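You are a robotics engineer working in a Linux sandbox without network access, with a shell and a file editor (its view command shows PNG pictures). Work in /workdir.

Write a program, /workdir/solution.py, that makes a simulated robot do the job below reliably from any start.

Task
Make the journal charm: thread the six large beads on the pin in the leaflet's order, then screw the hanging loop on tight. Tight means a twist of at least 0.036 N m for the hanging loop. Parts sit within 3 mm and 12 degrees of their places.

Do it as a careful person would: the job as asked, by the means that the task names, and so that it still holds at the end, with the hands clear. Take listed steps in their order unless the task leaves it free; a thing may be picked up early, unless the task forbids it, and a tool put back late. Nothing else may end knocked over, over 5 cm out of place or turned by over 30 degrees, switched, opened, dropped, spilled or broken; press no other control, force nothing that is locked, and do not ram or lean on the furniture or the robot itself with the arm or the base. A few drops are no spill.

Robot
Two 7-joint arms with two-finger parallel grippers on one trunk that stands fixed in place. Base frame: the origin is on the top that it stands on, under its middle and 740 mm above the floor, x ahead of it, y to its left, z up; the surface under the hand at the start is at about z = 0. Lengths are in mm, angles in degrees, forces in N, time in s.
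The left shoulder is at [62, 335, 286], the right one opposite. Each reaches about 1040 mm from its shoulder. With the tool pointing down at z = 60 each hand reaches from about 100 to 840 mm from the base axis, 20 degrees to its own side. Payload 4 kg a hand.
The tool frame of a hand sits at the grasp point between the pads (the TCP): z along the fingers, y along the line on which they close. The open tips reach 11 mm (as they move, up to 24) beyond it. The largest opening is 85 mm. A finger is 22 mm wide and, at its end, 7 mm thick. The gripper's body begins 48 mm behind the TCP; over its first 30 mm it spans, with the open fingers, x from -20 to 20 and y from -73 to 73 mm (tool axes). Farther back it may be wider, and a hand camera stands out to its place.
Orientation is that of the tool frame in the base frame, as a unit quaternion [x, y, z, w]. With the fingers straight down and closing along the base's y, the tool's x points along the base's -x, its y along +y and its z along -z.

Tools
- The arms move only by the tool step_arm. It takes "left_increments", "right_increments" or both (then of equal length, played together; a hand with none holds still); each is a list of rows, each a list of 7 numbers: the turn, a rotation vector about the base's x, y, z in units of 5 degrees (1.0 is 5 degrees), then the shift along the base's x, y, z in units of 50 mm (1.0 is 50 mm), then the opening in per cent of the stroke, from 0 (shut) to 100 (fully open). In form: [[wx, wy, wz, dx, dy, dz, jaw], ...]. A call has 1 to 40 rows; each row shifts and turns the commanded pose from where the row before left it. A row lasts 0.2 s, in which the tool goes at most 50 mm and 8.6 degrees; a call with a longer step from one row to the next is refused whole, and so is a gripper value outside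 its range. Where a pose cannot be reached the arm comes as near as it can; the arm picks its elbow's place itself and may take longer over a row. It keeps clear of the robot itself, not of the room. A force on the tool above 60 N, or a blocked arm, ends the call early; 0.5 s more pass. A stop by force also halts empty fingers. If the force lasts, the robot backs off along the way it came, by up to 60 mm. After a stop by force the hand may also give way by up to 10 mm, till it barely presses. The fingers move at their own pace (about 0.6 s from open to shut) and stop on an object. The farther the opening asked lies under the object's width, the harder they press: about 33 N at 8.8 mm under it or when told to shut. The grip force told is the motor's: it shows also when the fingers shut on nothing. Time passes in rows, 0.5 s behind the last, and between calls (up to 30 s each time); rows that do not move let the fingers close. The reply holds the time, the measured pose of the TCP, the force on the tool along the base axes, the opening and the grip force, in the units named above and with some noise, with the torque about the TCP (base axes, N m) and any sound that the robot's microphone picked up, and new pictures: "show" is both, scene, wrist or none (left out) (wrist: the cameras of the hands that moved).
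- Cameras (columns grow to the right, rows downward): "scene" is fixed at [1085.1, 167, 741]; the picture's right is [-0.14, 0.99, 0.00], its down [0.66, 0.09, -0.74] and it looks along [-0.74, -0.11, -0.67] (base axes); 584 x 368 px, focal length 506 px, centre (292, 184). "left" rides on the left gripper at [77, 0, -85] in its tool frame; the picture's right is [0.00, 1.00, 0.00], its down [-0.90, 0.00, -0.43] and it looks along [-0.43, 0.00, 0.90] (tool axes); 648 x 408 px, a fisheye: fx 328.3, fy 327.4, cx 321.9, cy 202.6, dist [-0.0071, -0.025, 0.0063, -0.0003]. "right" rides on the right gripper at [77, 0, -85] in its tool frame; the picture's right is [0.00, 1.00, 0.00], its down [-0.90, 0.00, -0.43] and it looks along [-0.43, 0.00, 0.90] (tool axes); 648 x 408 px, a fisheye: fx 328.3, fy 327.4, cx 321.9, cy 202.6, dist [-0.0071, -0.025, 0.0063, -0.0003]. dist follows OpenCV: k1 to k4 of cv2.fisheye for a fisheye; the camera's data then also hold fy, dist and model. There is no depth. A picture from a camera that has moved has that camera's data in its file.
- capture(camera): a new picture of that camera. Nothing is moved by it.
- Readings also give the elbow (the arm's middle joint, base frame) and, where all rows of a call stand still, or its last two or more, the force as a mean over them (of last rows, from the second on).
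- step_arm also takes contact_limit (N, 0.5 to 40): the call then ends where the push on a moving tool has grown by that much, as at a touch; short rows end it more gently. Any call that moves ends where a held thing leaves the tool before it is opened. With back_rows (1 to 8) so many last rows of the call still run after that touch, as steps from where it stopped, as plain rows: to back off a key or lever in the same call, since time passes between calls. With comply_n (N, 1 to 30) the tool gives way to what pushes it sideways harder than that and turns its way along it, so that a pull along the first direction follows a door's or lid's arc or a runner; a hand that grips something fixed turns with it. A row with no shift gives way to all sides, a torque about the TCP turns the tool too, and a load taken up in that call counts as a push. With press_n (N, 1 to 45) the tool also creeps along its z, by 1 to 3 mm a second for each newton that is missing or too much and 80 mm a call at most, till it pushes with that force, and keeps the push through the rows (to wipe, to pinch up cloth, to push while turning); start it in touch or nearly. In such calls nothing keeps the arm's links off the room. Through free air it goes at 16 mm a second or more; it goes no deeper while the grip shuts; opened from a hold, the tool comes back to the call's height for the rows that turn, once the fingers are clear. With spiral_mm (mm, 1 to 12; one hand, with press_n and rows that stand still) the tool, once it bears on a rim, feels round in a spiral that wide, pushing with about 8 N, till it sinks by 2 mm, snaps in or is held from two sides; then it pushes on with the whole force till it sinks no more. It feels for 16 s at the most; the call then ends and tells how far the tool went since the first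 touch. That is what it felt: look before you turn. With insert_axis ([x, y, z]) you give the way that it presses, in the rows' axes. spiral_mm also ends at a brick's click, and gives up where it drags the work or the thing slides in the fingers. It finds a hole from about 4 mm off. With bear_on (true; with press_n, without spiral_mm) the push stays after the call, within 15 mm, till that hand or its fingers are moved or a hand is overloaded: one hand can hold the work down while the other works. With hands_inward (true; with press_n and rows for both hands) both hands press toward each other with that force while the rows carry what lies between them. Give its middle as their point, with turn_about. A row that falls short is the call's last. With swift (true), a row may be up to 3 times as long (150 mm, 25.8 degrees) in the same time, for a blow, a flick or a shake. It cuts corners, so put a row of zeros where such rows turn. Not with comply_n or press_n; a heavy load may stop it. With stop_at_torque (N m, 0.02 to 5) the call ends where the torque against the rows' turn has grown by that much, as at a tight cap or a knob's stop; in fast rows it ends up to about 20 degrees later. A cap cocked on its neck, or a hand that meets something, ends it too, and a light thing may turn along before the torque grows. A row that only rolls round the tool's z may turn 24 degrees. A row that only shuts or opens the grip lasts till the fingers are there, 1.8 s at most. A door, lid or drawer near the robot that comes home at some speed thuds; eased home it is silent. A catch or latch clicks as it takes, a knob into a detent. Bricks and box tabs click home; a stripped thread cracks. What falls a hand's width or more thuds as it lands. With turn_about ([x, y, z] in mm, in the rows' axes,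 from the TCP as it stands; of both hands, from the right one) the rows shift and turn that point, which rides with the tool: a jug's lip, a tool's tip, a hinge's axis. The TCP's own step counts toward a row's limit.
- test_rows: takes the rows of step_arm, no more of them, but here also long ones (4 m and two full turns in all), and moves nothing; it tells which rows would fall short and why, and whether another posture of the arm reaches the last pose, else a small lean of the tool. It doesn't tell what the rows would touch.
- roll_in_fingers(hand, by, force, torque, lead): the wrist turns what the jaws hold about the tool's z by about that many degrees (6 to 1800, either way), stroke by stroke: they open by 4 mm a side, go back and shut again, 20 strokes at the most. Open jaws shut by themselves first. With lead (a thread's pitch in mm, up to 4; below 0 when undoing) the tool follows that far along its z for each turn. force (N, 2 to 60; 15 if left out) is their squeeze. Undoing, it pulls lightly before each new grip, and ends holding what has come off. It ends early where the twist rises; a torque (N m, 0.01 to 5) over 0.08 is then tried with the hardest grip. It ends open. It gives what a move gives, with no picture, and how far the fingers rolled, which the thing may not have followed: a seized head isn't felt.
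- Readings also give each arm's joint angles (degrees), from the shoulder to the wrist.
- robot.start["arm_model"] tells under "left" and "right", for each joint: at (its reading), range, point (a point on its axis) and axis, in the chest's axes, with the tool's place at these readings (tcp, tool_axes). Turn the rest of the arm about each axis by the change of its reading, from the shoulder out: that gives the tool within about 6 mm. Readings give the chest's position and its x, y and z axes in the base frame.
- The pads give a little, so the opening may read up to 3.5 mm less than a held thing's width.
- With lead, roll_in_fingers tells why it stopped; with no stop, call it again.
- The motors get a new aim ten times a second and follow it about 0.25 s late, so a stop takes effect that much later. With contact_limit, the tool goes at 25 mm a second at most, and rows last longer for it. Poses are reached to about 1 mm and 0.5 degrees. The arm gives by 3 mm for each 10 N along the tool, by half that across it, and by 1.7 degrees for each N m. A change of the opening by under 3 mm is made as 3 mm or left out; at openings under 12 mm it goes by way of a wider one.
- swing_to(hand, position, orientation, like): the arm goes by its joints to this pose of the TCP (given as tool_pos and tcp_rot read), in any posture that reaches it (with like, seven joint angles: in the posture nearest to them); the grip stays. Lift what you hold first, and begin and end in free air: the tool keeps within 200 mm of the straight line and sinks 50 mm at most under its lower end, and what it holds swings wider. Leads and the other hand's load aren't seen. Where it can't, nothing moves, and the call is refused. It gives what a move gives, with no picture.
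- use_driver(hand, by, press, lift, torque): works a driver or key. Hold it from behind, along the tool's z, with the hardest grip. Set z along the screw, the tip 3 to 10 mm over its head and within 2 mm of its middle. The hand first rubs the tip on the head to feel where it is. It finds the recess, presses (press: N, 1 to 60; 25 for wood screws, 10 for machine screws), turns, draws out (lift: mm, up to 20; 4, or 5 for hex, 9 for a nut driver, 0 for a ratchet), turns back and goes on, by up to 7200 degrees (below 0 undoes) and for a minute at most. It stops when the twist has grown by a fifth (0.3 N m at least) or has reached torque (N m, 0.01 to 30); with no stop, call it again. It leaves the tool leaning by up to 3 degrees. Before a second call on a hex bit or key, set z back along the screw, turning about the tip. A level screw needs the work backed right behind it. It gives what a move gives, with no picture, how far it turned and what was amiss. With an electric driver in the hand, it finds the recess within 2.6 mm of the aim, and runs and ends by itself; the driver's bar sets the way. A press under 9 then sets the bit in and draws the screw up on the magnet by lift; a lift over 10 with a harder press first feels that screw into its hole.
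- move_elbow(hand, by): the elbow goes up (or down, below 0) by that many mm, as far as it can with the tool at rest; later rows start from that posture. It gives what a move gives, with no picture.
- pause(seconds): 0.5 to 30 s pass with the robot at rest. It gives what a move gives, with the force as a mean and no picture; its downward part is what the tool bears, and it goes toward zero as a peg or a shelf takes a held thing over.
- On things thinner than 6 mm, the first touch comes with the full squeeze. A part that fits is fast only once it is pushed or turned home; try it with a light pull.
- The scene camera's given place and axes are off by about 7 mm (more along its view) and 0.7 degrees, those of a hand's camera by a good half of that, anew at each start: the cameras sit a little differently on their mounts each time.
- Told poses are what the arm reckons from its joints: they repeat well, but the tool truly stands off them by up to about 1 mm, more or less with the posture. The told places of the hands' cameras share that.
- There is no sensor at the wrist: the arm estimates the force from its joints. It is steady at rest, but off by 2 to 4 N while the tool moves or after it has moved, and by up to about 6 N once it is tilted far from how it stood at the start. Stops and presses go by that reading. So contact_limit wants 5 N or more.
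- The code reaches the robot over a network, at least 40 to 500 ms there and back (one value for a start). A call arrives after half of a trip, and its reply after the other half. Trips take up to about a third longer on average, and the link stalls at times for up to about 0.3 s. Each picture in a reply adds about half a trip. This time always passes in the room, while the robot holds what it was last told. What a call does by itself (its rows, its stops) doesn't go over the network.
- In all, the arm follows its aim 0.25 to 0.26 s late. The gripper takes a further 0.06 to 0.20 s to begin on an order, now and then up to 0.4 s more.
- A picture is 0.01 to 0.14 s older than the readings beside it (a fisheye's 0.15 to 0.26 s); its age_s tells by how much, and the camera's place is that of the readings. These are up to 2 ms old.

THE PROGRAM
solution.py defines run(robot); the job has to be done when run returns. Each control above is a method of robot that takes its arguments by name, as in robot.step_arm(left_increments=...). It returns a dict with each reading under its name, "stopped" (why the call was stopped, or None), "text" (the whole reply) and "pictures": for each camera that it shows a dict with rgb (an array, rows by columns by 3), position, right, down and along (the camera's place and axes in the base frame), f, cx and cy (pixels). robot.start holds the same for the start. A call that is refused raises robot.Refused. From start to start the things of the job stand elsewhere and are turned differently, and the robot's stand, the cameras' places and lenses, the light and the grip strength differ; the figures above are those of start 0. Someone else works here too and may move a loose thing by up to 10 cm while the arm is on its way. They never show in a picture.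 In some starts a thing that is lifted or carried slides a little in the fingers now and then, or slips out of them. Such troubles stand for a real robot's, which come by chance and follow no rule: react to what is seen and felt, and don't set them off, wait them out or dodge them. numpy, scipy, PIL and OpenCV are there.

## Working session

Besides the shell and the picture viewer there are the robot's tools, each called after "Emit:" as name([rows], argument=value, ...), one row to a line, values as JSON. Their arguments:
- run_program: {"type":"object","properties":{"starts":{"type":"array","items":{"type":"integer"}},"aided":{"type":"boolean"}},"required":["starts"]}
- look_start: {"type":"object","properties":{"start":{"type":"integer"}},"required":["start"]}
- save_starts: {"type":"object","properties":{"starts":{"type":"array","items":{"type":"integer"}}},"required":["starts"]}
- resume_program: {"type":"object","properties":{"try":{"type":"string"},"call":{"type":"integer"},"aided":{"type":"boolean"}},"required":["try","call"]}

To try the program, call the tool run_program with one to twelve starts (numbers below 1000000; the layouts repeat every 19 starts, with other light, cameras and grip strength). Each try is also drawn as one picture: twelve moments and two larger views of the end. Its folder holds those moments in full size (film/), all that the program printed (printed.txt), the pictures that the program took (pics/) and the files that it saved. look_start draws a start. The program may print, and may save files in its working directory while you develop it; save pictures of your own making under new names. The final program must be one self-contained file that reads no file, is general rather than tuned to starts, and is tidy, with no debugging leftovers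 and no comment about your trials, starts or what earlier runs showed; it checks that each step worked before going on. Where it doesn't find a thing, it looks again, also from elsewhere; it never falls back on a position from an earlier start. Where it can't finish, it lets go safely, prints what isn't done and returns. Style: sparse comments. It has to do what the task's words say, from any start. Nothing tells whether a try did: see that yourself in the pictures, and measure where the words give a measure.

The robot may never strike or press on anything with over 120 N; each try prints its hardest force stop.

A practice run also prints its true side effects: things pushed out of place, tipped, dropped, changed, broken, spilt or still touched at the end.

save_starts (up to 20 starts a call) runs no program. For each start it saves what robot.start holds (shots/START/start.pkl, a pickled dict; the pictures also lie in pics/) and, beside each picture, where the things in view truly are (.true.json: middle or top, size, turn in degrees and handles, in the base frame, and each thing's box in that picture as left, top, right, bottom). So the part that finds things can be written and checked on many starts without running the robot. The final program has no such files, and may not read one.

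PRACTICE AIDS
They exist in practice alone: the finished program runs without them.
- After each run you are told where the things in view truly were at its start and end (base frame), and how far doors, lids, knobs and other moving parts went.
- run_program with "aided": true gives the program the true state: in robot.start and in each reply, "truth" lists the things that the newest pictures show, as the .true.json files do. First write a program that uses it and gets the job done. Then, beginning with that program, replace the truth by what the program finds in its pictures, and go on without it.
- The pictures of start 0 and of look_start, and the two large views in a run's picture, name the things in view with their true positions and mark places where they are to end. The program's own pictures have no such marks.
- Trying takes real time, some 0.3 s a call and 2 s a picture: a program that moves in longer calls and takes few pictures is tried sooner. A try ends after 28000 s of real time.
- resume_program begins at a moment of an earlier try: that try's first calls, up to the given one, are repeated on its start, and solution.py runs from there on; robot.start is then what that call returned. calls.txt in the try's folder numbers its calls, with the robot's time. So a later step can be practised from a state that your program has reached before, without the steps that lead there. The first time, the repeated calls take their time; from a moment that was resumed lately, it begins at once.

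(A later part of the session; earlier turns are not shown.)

View /workdir/pics/a.png

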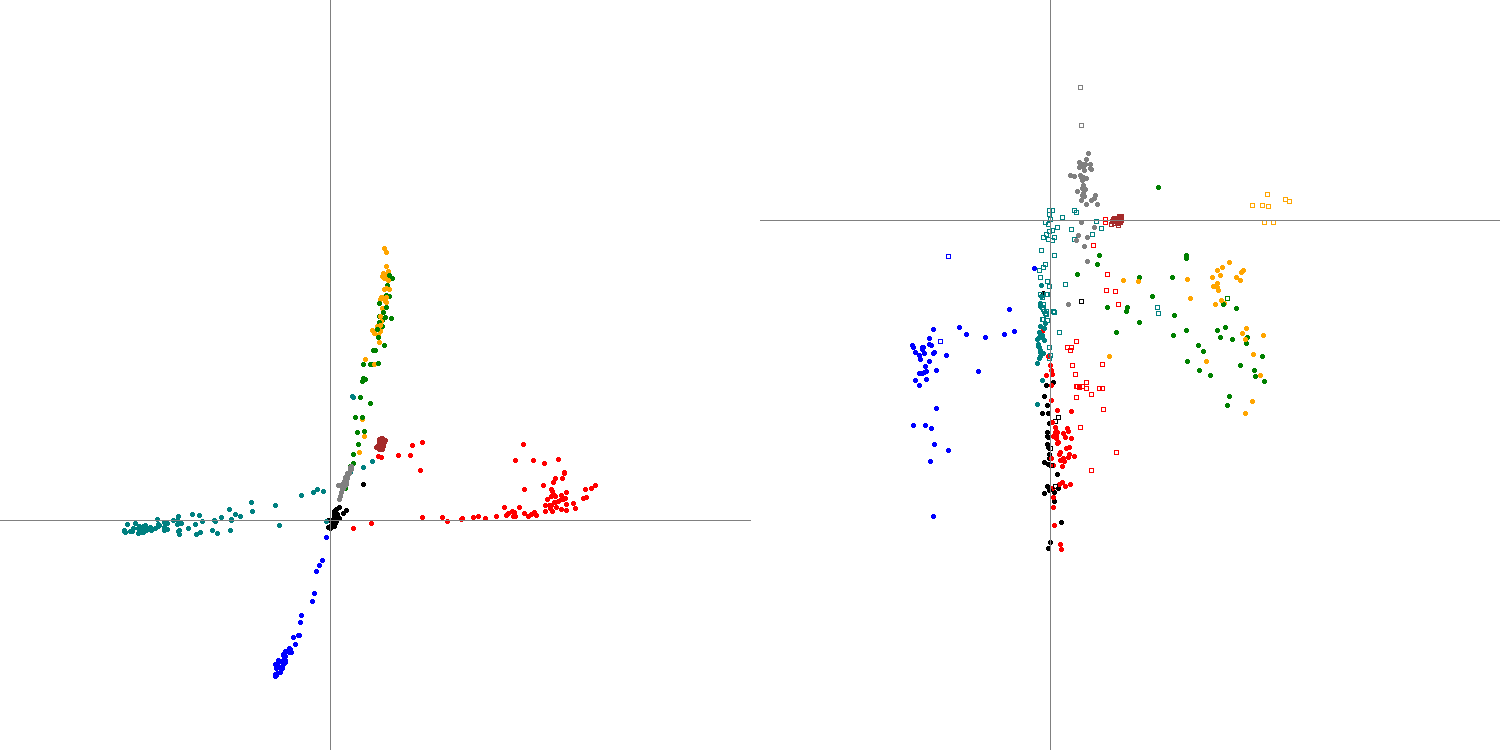

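```bash
cd /workdir && ls && cat lib1.py && cat cam0.py && cat fing.py
```

```text
ba.py
cam0.py
col.py
ex1.py
ex2.py
ex3.py
ex4.py
ex5.py
fing.py
fing2.py
geo.py
kin0.py
lib0.py
lib1.py
mont.py
pics
runs
shots
solution.py
start0
truth.py
import numpy as np, cv2, pickle
from scipy.spatial.transform import Rotation as Rot
np.set_printoptions(precision=2,suppress=True,linewidth=170)
def unit(v):
    v=np.asarray(v,float); return v/np.linalg.norm(v)
def rot(ax,a): return Rot.from_euler(ax,a,degrees=True).as_matrix()
RD=np.diag([-1.,1,-1])
def down(yaw=0,pitch=0,roll=0): return rot('z',yaw)@RD@rot('y',pitch)@rot('x',roll)
def wrap(a): return (a+180)%360-180
def ik(h,p,R):
    s=1 if h=='right' else -1
    W=np.asarray(p)-R[:,2]*309.5; d=W-np.array([60,-330*s,285.8])
    az=np.degrees(np.arctan2(d[1],d[0])); r=np.hypot(d[0],d[1]); L=np.linalg.norm(d)
    c=(L*L-420.8**2-314.3**2)/(2*420.8*314.3)
    q4=np.arccos(np.clip(c,-1,1)); q2=np.arctan2(r,d[2])-np.arctan2(314.3*np.sin(q4),420.8+314.3*np.cos(q4))
    q2,q4=np.degrees([q2,q4])
    M=(rot('z',az)@rot('y',q2+q4)).T@R@np.diag([-1.,-1,1])
    a,b,c=Rot.from_matrix(M).as_euler('ZYZ',degrees=True)
    return np.array([s*az,q2,0,q4,-s*a,b,-s*c])
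class Bot:
    def __init__(s,robot):
        s.r=robot; s.last=dict(robot.start); s.last.update({} if "left_tool_pos" in s.last else robot.pause(seconds=.5)); s.jaw={h:min(100,s.last[h+'_gripper_width']/.85) for h in('left','right')}
        s.n=0; s.aim={h:(s.p(h),s.R(h)) for h in('left','right')}
    def upd(s,o):
        s.last.update(o); return o
    def p(s,h): return np.array(s.last[h+'_tool_pos'],float)
    def R(s,h): return Rot.from_quat(s.last[h+'_tcp_rot']).as_matrix()
    def q(s,h): return np.array(s.last[h+'_joint angles'])
    def F(s,h): return np.array(s.last[h+'_force'])
    def sync(s,h): s.aim[h]=(s.p(h),s.R(h))
    def move(s,h,p=None,R=None,jaw=None,step=45,n=None,still=0,**k):
        p0,R0=s.aim[h]
        p=p0 if p is None else np.array(p,float); R=R0 if R is None else R
        d=p-p0; w=Rot.from_matrix(R@R0.T).as_rotvec(degrees=True)
        if jaw is not None: s.jaw[h]=jaw
        n=n or max(1,int(np.ceil(max(np.linalg.norm(d)/step,np.linalg.norm(w)/8))))
        rows=[list(w/n/5)+list(d/n/50)+[s.jaw[h]] for _ in range(n)]+[[0]*6+[s.jaw[h]]]*still
        o=s.upd(s.r.step_arm(**{h+'_increments':rows},**k)); s.aim[h]=(p,R)
        if o['stopped']: print('stopped',o['stopped']); s.sync(h)
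        return o
    def swing(s,h,p,R):
        q=ik(h,p,R)
        o=s.upd(s.r.swing_to(hand=h,position=list(map(float,p)),orientation=list(Rot.from_matrix(R).as_quat()),like=list(q)))
        print('swing',h,q,'->',s.q(h),s.p(h),o['stopped'],o['time']); s.aim[h]=(np.array(p,float),R); return o
    def pause(s,t=.5): return s.upd(s.r.pause(seconds=t))
    def pic(s,c,name=None):
        o=s.r.capture(camera=c)
        P=o['pictures'][c]; s.truth={t['name']:t for t in o.get('truth') or []}
        pickle.dump((P,{k:v for k,v in s.last.items() if k!='pictures'},o.get('truth')),open(f'p{s.n:03d}_{name or c}.pkl','wb'))
        cv2.imwrite(f'p{s.n:03d}_{name or c}.png',P['rgb'][:,:,::-1]); s.n+=1
        return P
    def look(s,target,dirn,dist,xhint):
        a=unit(dirn); dn=np.asarray(xhint,float); dn=unit(dn-a*(a@dn)); rt=np.cross(dn,a)
        C=np.column_stack([rt,dn,a]); Ct=np.column_stack([[0,1,0],[-.9025,0,-.4307],[-.4307,0,.9025]])
        R=C@Ct.T
        p=np.array(target)-a*dist-R@np.array([77,0,-85])
        return p,Rot.from_matrix(R).as_matrix()
import numpy as np, cv2, pickle
from scipy.spatial.transform import Rotation as Rot
np.set_printoptions(precision=2,suppress=True,linewidth=170)
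class Cam:
    def __init__(s,P):
        s.rgb=P['rgb']; s.pos=np.array(P['position'],float)
        s.R=Rot.from_matrix(np.column_stack([P['right'],P['down'],P['along']])).as_matrix()
        s.f=np.array([P['f'],P.get('fy',P['f'])]); s.c=np.array([P['cx'],P['cy']]); s.k=P.get('dist') if P.get('model')=='fisheye' else None
    def proj(s,X):
        v=(np.asarray(X,float)-s.pos)@s.R
        if s.k is None: return v[...,:2]/v[...,2:]*s.f+s.c
        r=np.hypot(v[...,0],v[...,1])+1e-9; t=np.arctan2(r,v[...,2]); t2=t*t; k=s.k
        d=t*(1+t2*(k[0]+t2*(k[1]+t2*(k[2]+t2*k[3]))))
        return v[...,:2]*(d/r)[...,None]*s.f+s.c
    def ray(s,u):
        m=(np.asarray(u,float)-s.c)/s.f
        if s.k is None: v=np.concatenate([m,np.ones_like(m[...,:1])],-1)
        else:
            d=np.hypot(m[...,0],m[...,1])+1e-9; t=d.copy(); k=s.k
            for _ in range(10): t2=t*t; t=d/(1+t2*(k[0]+t2*(k[1]+t2*(k[2]+t2*k[3]))))
            v=np.concatenate([m*(np.sin(t)/d)[...,None],np.cos(t)[...,None]],-1)
        v=v@s.R.T; return v/np.linalg.norm(v,axis=-1,keepdims=True)
    def hit(s,u,z):
        r=s.ray(u); return s.pos+r*((z-s.pos[2])/r[...,2:])
def tri(cams,us):
    A=np.zeros((3,3));b=np.zeros(3)
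    for c,u in zip(cams,us):
        r=c.ray(u); M=np.eye(3)-np.outer(r,r); A+=M; b+=M@c.pos
    return np.linalg.solve(A,b)
from cam0 import *
from scipy.optimize import least_squares
import glob,copy
C0=np.column_stack([[0,1,0],[-.9025,0,-.4307],[-.4307,0,.9025]]); C0=Rot.from_matrix(C0).as_matrix(); P0=np.array([77,0,-85.])
def samp(im,u):
    u=np.asarray(u,np.float32); sh=u.shape[:-1]; u=u.reshape(-1,2); n=len(u); m=-n%256
    u=np.vstack([u,np.zeros((m,2),np.float32)]).reshape(-1,256,2)
    o=cv2.remap(im,u[...,0],u[...,1],cv2.INTER_LINEAR,borderMode=cv2.BORDER_REPLICATE)
    return o.reshape((-1,)+im.shape[2:])[:n].reshape(sh+im.shape[2:])
def tipz(w): return np.interp(w,[0,13,21,34,85.2],[24.3,24.2,24,23.2,11])
def outline(w,g):
    tip=tipz(w)+g[0]; X=[];N=[];K=[]
    for s in(-1,1):
        y=s*(w/2+g[1])
        for x in np.linspace(-6,6,7): X.append([x,y,tip]);N.append([0,0,1]);K.append(0)
        for z in np.linspace(-32,-6,10): X.append([-11+g[2],y,tip+z]);N.append([-1,0,0]);K.append(1)
        for d in(1,2,3,4,5): X.append([11+g[3],y+s*d,tip-2]);N.append([0,0,1]);K.append(2)
        for d in(.8,1.4): X.append([-11+g[2],y+s*d,tip-37.5+g[4]]);N.append([0,0,-1]);K.append(3)
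    X=np.array(X);K=np.array(K)
    T=np.array([[1,0,0],[0,0,1],[0,1,0],[0,1,0]])[K]
    return X,np.array(N,float),T,K
def tcam(c,v):
    t=copy.copy(c); t.pos=P0+v[:3]; t.R=Rot.from_rotvec(v[3:],degrees=True).as_matrix()@C0; return t
def normals(t,X,N,T):
    u=t.proj(X); d=t.proj(X+T*.1)-u; n=np.stack([d[:,1],-d[:,0]],1); n/=np.linalg.norm(n,axis=1,keepdims=True)
    n*=np.sign(((t.proj(X+N*.1)-u)*n).sum(1))[:,None]; return u,n
def fit(c,w,g=np.zeros(5),v=None):
    G=cv2.GaussianBlur(c.rgb.astype(np.float32).mean(2),(0,0),.7); L=np.log(cv2.GaussianBlur(G,(0,0),1.2)+10)
    X,N,T,K=outline(w,g)
    if v is None:
        t=tcam(c,np.zeros(6)); u,n=normals(t,X,N,T)
        D=np.stack(np.meshgrid(*[np.arange(-9,9.1,.75)]*3),-1).reshape(-1,3)
        U=t.proj(X[None]-D[:,None]); sc=np.clip(samp(L,U+2*n)-samp(L,U-2*n),-.5,.5).mean(1)
        v=np.r_[D[sc.argmax()],0,0,0]
    for rng in(3,2,2):
        u,n=normals(tcam(c,v),X,N,T); s=np.arange(-rng,rng+.01,.1)
        U=u[:,None]+s[:,None]*n[:,None]; d=samp(G,U+.7*n[:,None])-samp(G,U-.7*n[:,None])
        wt=np.maximum(d-.6*d.max(1,keepdims=True),0)+1e-9; e=(wt*s).sum(1)/wt.sum(1); ok=(d.max(1)>5)&(abs(e)<rng-.5)
        E=u+e[:,None]*n
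        f=lambda v:np.r_[(((tcam(c,v).proj(X)-E)*n).sum(1)*ok)/.25,v[:3]/3,v[3:]/.1]
        v=least_squares(f,v,loss='soft_l1').x
    return v,f(v)[:len(X)]*.25,ok,K,E,n
if __name__=='__main__':
    for f in sorted(glob.glob('runs/004_start1/p*jaw*.pkl'))[1::2]:
        P,l,t=pickle.load(open(f,'rb')); w=l['right_gripper_width']
        v,r,ok,K,E,n=fit(Cam(P),w); print(w,v,[np.round(np.median(r[ok&(K==k)]),2) for k in range(4)],r[ok].std().round(2),ok.mean().round(2))
    V=[]
    for s in range(19):
        d=pickle.load(open(f'shots/{s}/start.pkl','rb'))
        for h in('left','right'):
            v,r,ok,K,E,n=fit(Cam(d['pictures'][h]),d[h+'_gripper_width']); V.append(np.r_[v,[np.median(r[ok&(K==k)]) for k in range(4)],r[ok].std(),ok.mean()])
    V=np.array(V); print(V[:12]); print(np.nanmean(V,0)); print(np.nanstd(V,0))
```

```bash
cd /workdir && cat truth.py mont.py geo.py col.py; ls runs; ls shots/0 shots/0/pics; cat shots/0/pics/*scene*.true.json | head -150
```

```text
import json,glob,pickle
def things(s):
    out={}
    for c in ['scene','right','left']:
        for t in json.load(open(f'shots/{s}/pics/000_{c}.true.json'))['things']:
            out[(t['name'],tuple(t['centre']))]=t
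    return sorted(out.values(),key=lambda t:t['name'])
if __name__=='__main__':
  for s in range(19):
    d=pickle.load(open(f'shots/{s}/start.pkl','rb'))
    print('---',s,d['left_tool_pos'],d['right_tool_pos'],d['left_tcp_rot'],d['right_tcp_rot'], d['pictures']['scene']['position'])
    for t in things(s): print('  ',t['name'],t['centre'],t['size'],t['yaw'],t['tilt'],t['foot_top_z'], {k:v for k,v in t.items() if k not in ('name','centre','size','yaw','tilt','foot_top_z','box')} or '')
import sys,cv2,numpy as np
def mont(ims,out,cols=2,scale=1):
    ims=[cv2.imread(i) if isinstance(i,str) else i for i in ims]
    H=max(i.shape[0] for i in ims);W=max(i.shape[1] for i in ims)
    ims=[cv2.copyMakeBorder(i,0,H-i.shape[0],0,W-i.shape[1],cv2.BORDER_CONSTANT) for i in ims]
    while len(ims)%cols: ims.append(ims[0]*0)
    m=np.vstack([np.hstack(ims[i:i+cols]) for i in range(0,len(ims),cols)])
    if scale!=1: m=cv2.resize(m,None,fx=scale,fy=scale,interpolation=cv2.INTER_CUBIC if scale>1 else cv2.INTER_AREA)
    cv2.imwrite(out,m)
if __name__=='__main__':
    mont(sys.argv[4:],sys.argv[1],int(sys.argv[2]),float(sys.argv[3]))
from fing import *
from mont import mont
def true_cam(run,f,h):
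    P,l,t=pickle.load(open(f,'rb')); c=Cam(P); m=pickle.load(open(f'runs/{run}/mount_{h}.pk','rb'))
    R=c.R@C0.T; p=c.pos-R@P0; t=tcam(c,m); c.pos=p+R@t.pos; c.R=R@t.R; return c
if __name__=='__main__':
  S=[Cam(pickle.load(open(f'shots/{s}/start.pkl','rb'))['pictures']['scene']) for s in range(19)]
  print([ (s,round(S[s].f[0])) for s in range(19)])
  ims=[]
  for s in(0,3,8,12,15,16):
    im=S[s].rgb[:,:,::-1].copy()
    for z in range(0,900,50):
        u=S[s].proj([0,0,z]); cv2.circle(im,tuple(int(x) for x in u),2,(0,0,255),-1)
    for x in range(-100,101,50):
        u=S[s].proj([x,0,0]); cv2.circle(im,tuple(int(x) for x in u),2,(0,255,0),-1)
    ims.append(im)
  mont(ims,'pics/a.png',3)
  # leaflet
  P,l,t=pickle.load(open('runs/002_start0/p000_leaflet.pkl','rb')); c=Cam(P)
  P1,l1,t=pickle.load(open('runs/002_start0/p001_hanging.pkl','rb'))
  v,*_=fit(Cam(P1),85.1); print(v)
  R=c.R@C0.T; p=c.pos-R@P0; c.pos=p+R@(P0+v[:3])
  for u in((133,57),(510,55)): print(c.hit(u,0))
  d=pickle.load(open('shots/0/start.pkl','rb'))
  ims=[]
  for ang in(50,55,60):
    U,V=np.meshgrid(np.arange(-230,230,1.),np.arange(330,-20,-1.)); a=np.radians(ang)
    X=np.stack([458-U,-238.5-V*np.cos(a),V*np.sin(a)],-1); ims.append(samp(c.rgb,c.proj(X))[:,:,::-1])
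  mont(ims,'pics/b.png',3,1.2)
from fing import *
import json
from truth import things
from PIL import Image, ImageDraw
def logc(rgb): return np.log(rgb.astype(np.float32)+8)
rows=[]
items=[]
for s in range(19):
    d=pickle.load(open(f'shots/{s}/start.pkl','rb'))
    for h in('left','right'): items.append((Cam(d['pictures'][h]),things(s),fit(Cam(d['pictures'][h]),85.1)[0]))
for run in('009_start1','009_start7'):
    for f in sorted(glob.glob(f'runs/{run}/p*.pkl'))[::2]:
        P,l,t=pickle.load(open(f,'rb')); items.append((Cam(P),t,pickle.load(open(f'runs/{run}/mount_{f.split("_")[-1][:-4]}.pk','rb'))))
for c,T,v in items:
    R=c.R@C0.T; c.pos=c.pos+R@v[:3]
    L=logc(c.rgb); ab=np.dstack([L[...,0]-L[...,1],L[...,1]-L[...,2]]); I=L.mean(2)
    m=(np.abs(ab).max(2)<.2)&(I>4.4); m[300:]=0; w=np.median(ab[m],0)
    co=[np.array(t['centre']) for t in T if 'cork' in t['name']]
    for t in T:
        if not('bead' in t['name'] or 'loop' in t['name'] or 'cork' in t['name']): continue
        X=np.array(t['centre']); u=c.proj(X); r=c.f[0]*min(t['size'][0],20)/2/np.linalg.norm(X-c.pos)
        if not(40<u[0]<600 and 15<u[1]<240): continue
        a=np.linspace(0,6.28,24); cir=np.c_[np.cos(a),np.sin(a)]
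        p=np.concatenate([u+cir*r*k for k in(.2,.4,.6)]); q=u+cir*r*1.8
        on=any(np.hypot(*(X-k)[:2])<86 for k in co)
        rows.append((t['name'].replace('large ','').replace('small ',''),*(np.median(samp(ab,p),0)-w),np.median(samp(I,p))-np.median(samp(I,q)),on,np.median(samp(I,p))-np.median(I[m])))
cols={'black bead':'black','teal bead':'teal','cream bead':'gray','red bead':'red','blue bead':'blue','yellow bead':'orange','hanging loop':'green','cork coaster':'brown'}
im=Image.new('RGB',(1500,750),'white'); D=ImageDraw.Draw(im)
for n,a,b,i,on,ia in rows:
    x,y=330+a*200,520-b*250; D.ellipse([x-2,y-2,x+2,y+2],fill=cols[n])
    x,y=1050+b*220,220-i*250; (D.rectangle if on else D.ellipse)([x-2,y-2,x+2,y+2],outline=cols[n],fill=None if on else cols[n])
D.line([330,0,330,750],fill='gray');D.line([0,520,750,520],fill='gray');D.line([1050,0,1050,750],fill='gray');D.line([760,220,1500,220],fill='gray'); im.save('pics/a.png')
for n in cols:
    A=np.array([r[1:] for r in rows if r[0]==n],float); print(n,len(A),np.percentile(A[:,[0,1,2,4]],[5,50,95],axis=0).T.ravel())
002_start0
003_start1
004_start1
005_start1
006_start1
007_start1
008_start1
009_start1
009_start7
shots/0:
pics
start.pkl

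shots/0/pics:
000_left.json
000_left.png
000_left.true.json
000_right.json
000_right.png
000_right.true.json
000_scene.json
000_scene.png
000_scene.true.json
{"time_s": 0.0, "things": [{"name": "large black bead", "centre": [470.0, 165.0, 5.0], "size": [16.0, 16.0, 9.0], "yaw": 42.0, "tilt": 0, "foot_top_z": [0.0, 9.0], "box": [325, 258, 334, 267]}, {"name": "large teal bead", "centre": [593.0, 248.0, 7.0], "size": [17.0, 17.0, 14.0], "yaw": -166.0, "tilt": 0, "foot_top_z": [0.0, 14.0], "box": [369, 320, 379, 330]}, {"name": "large cream bead", "centre": [428.0, -99.0, 8.0], "size": [19.0, 19.0, 16.0], "yaw": 104.0, "tilt": 0, "foot_top_z": [0.0, 16.0], "box": [192, 225, 202, 234]}, {"name": "large red bead", "centre": [559.0, -5.0, 8.0], "size": [15.0, 15.0, 15.0], "yaw": -151.0, "tilt": 0, "foot_top_z": [0.0, 15.0], "box": [224, 285, 233, 295]}, {"name": "large blue bead", "centre": [383.0, 174.0, 12.0], "size": [13.0, 13.0, 12.0], "yaw": 34.0, "tilt": 0, "foot_top_z": [6.0, 18.0], "box": [334, 223, 341, 231]}, {"name": "large yellow bead", "centre": [473.0, -46.0, 6.0], "size": [15.0, 15.0, 12.0], "yaw": -123.0, "tilt": 0, "foot_top_z": [0.0, 12.0], "box": [214, 247, 222, 255]}, {"name": "hanging loop", "centre": [539.0, -65.0, 6.0], "size": [12.0, 12.0, 23.0], "yaw": 53.0, "tilt": 90, "foot_top_z": [-1.0, 13.0], "box": [193, 271, 206, 282]}, {"name": "leaflet", "centre": [458.0, -335.0, 133.0], "size": [420.0, 193.0, 265.0], "yaw": -180.0, "tilt": 0, "foot_top_z": [0.0, 265.0], "box": [0, 56, 159, 329]}, {"name": "charm pin", "centre": [500.0, 45.0, 67.0], "size": [18.0, 10.0, 116.0], "yaw": 180.0, "tilt": 0, "foot_top_z": [9.0, 125.0], "box": [260, 222, 265, 266]}, {"name": "small teal bead", "centre": [396.0, 99.0, 11.0], "size": [10.0, 10.0, 10.0], "yaw": -146.0,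 "tilt": 0, "foot_top_z": [6.0, 16.0]}, {"name": "cork coaster", "centre": [353.0, 101.0, 3.0], "size": [173.0, 173.0, 6.0], "yaw": -146.0, "tilt": 0, "foot_top_z": [0.0, 6.0], "box": [260, 186, 345, 248]}, {"name": "small red bead", "centre": [625.0, 75.0, 11.0], "size": [10.0, 10.0, 10.0], "yaw": 180.0, "tilt": 0, "foot_top_z": [6.0, 16.0], "box": [264, 323, 271, 331]}, {"name": "cork coaster", "centre": [665.0, 45.0, 3.0], "size": [173.0, 173.0, 6.0], "yaw": -180.0, "tilt": 0, "foot_top_z": [0.0, 6.0], "box": [190, 303, 299, 368]}]}
```

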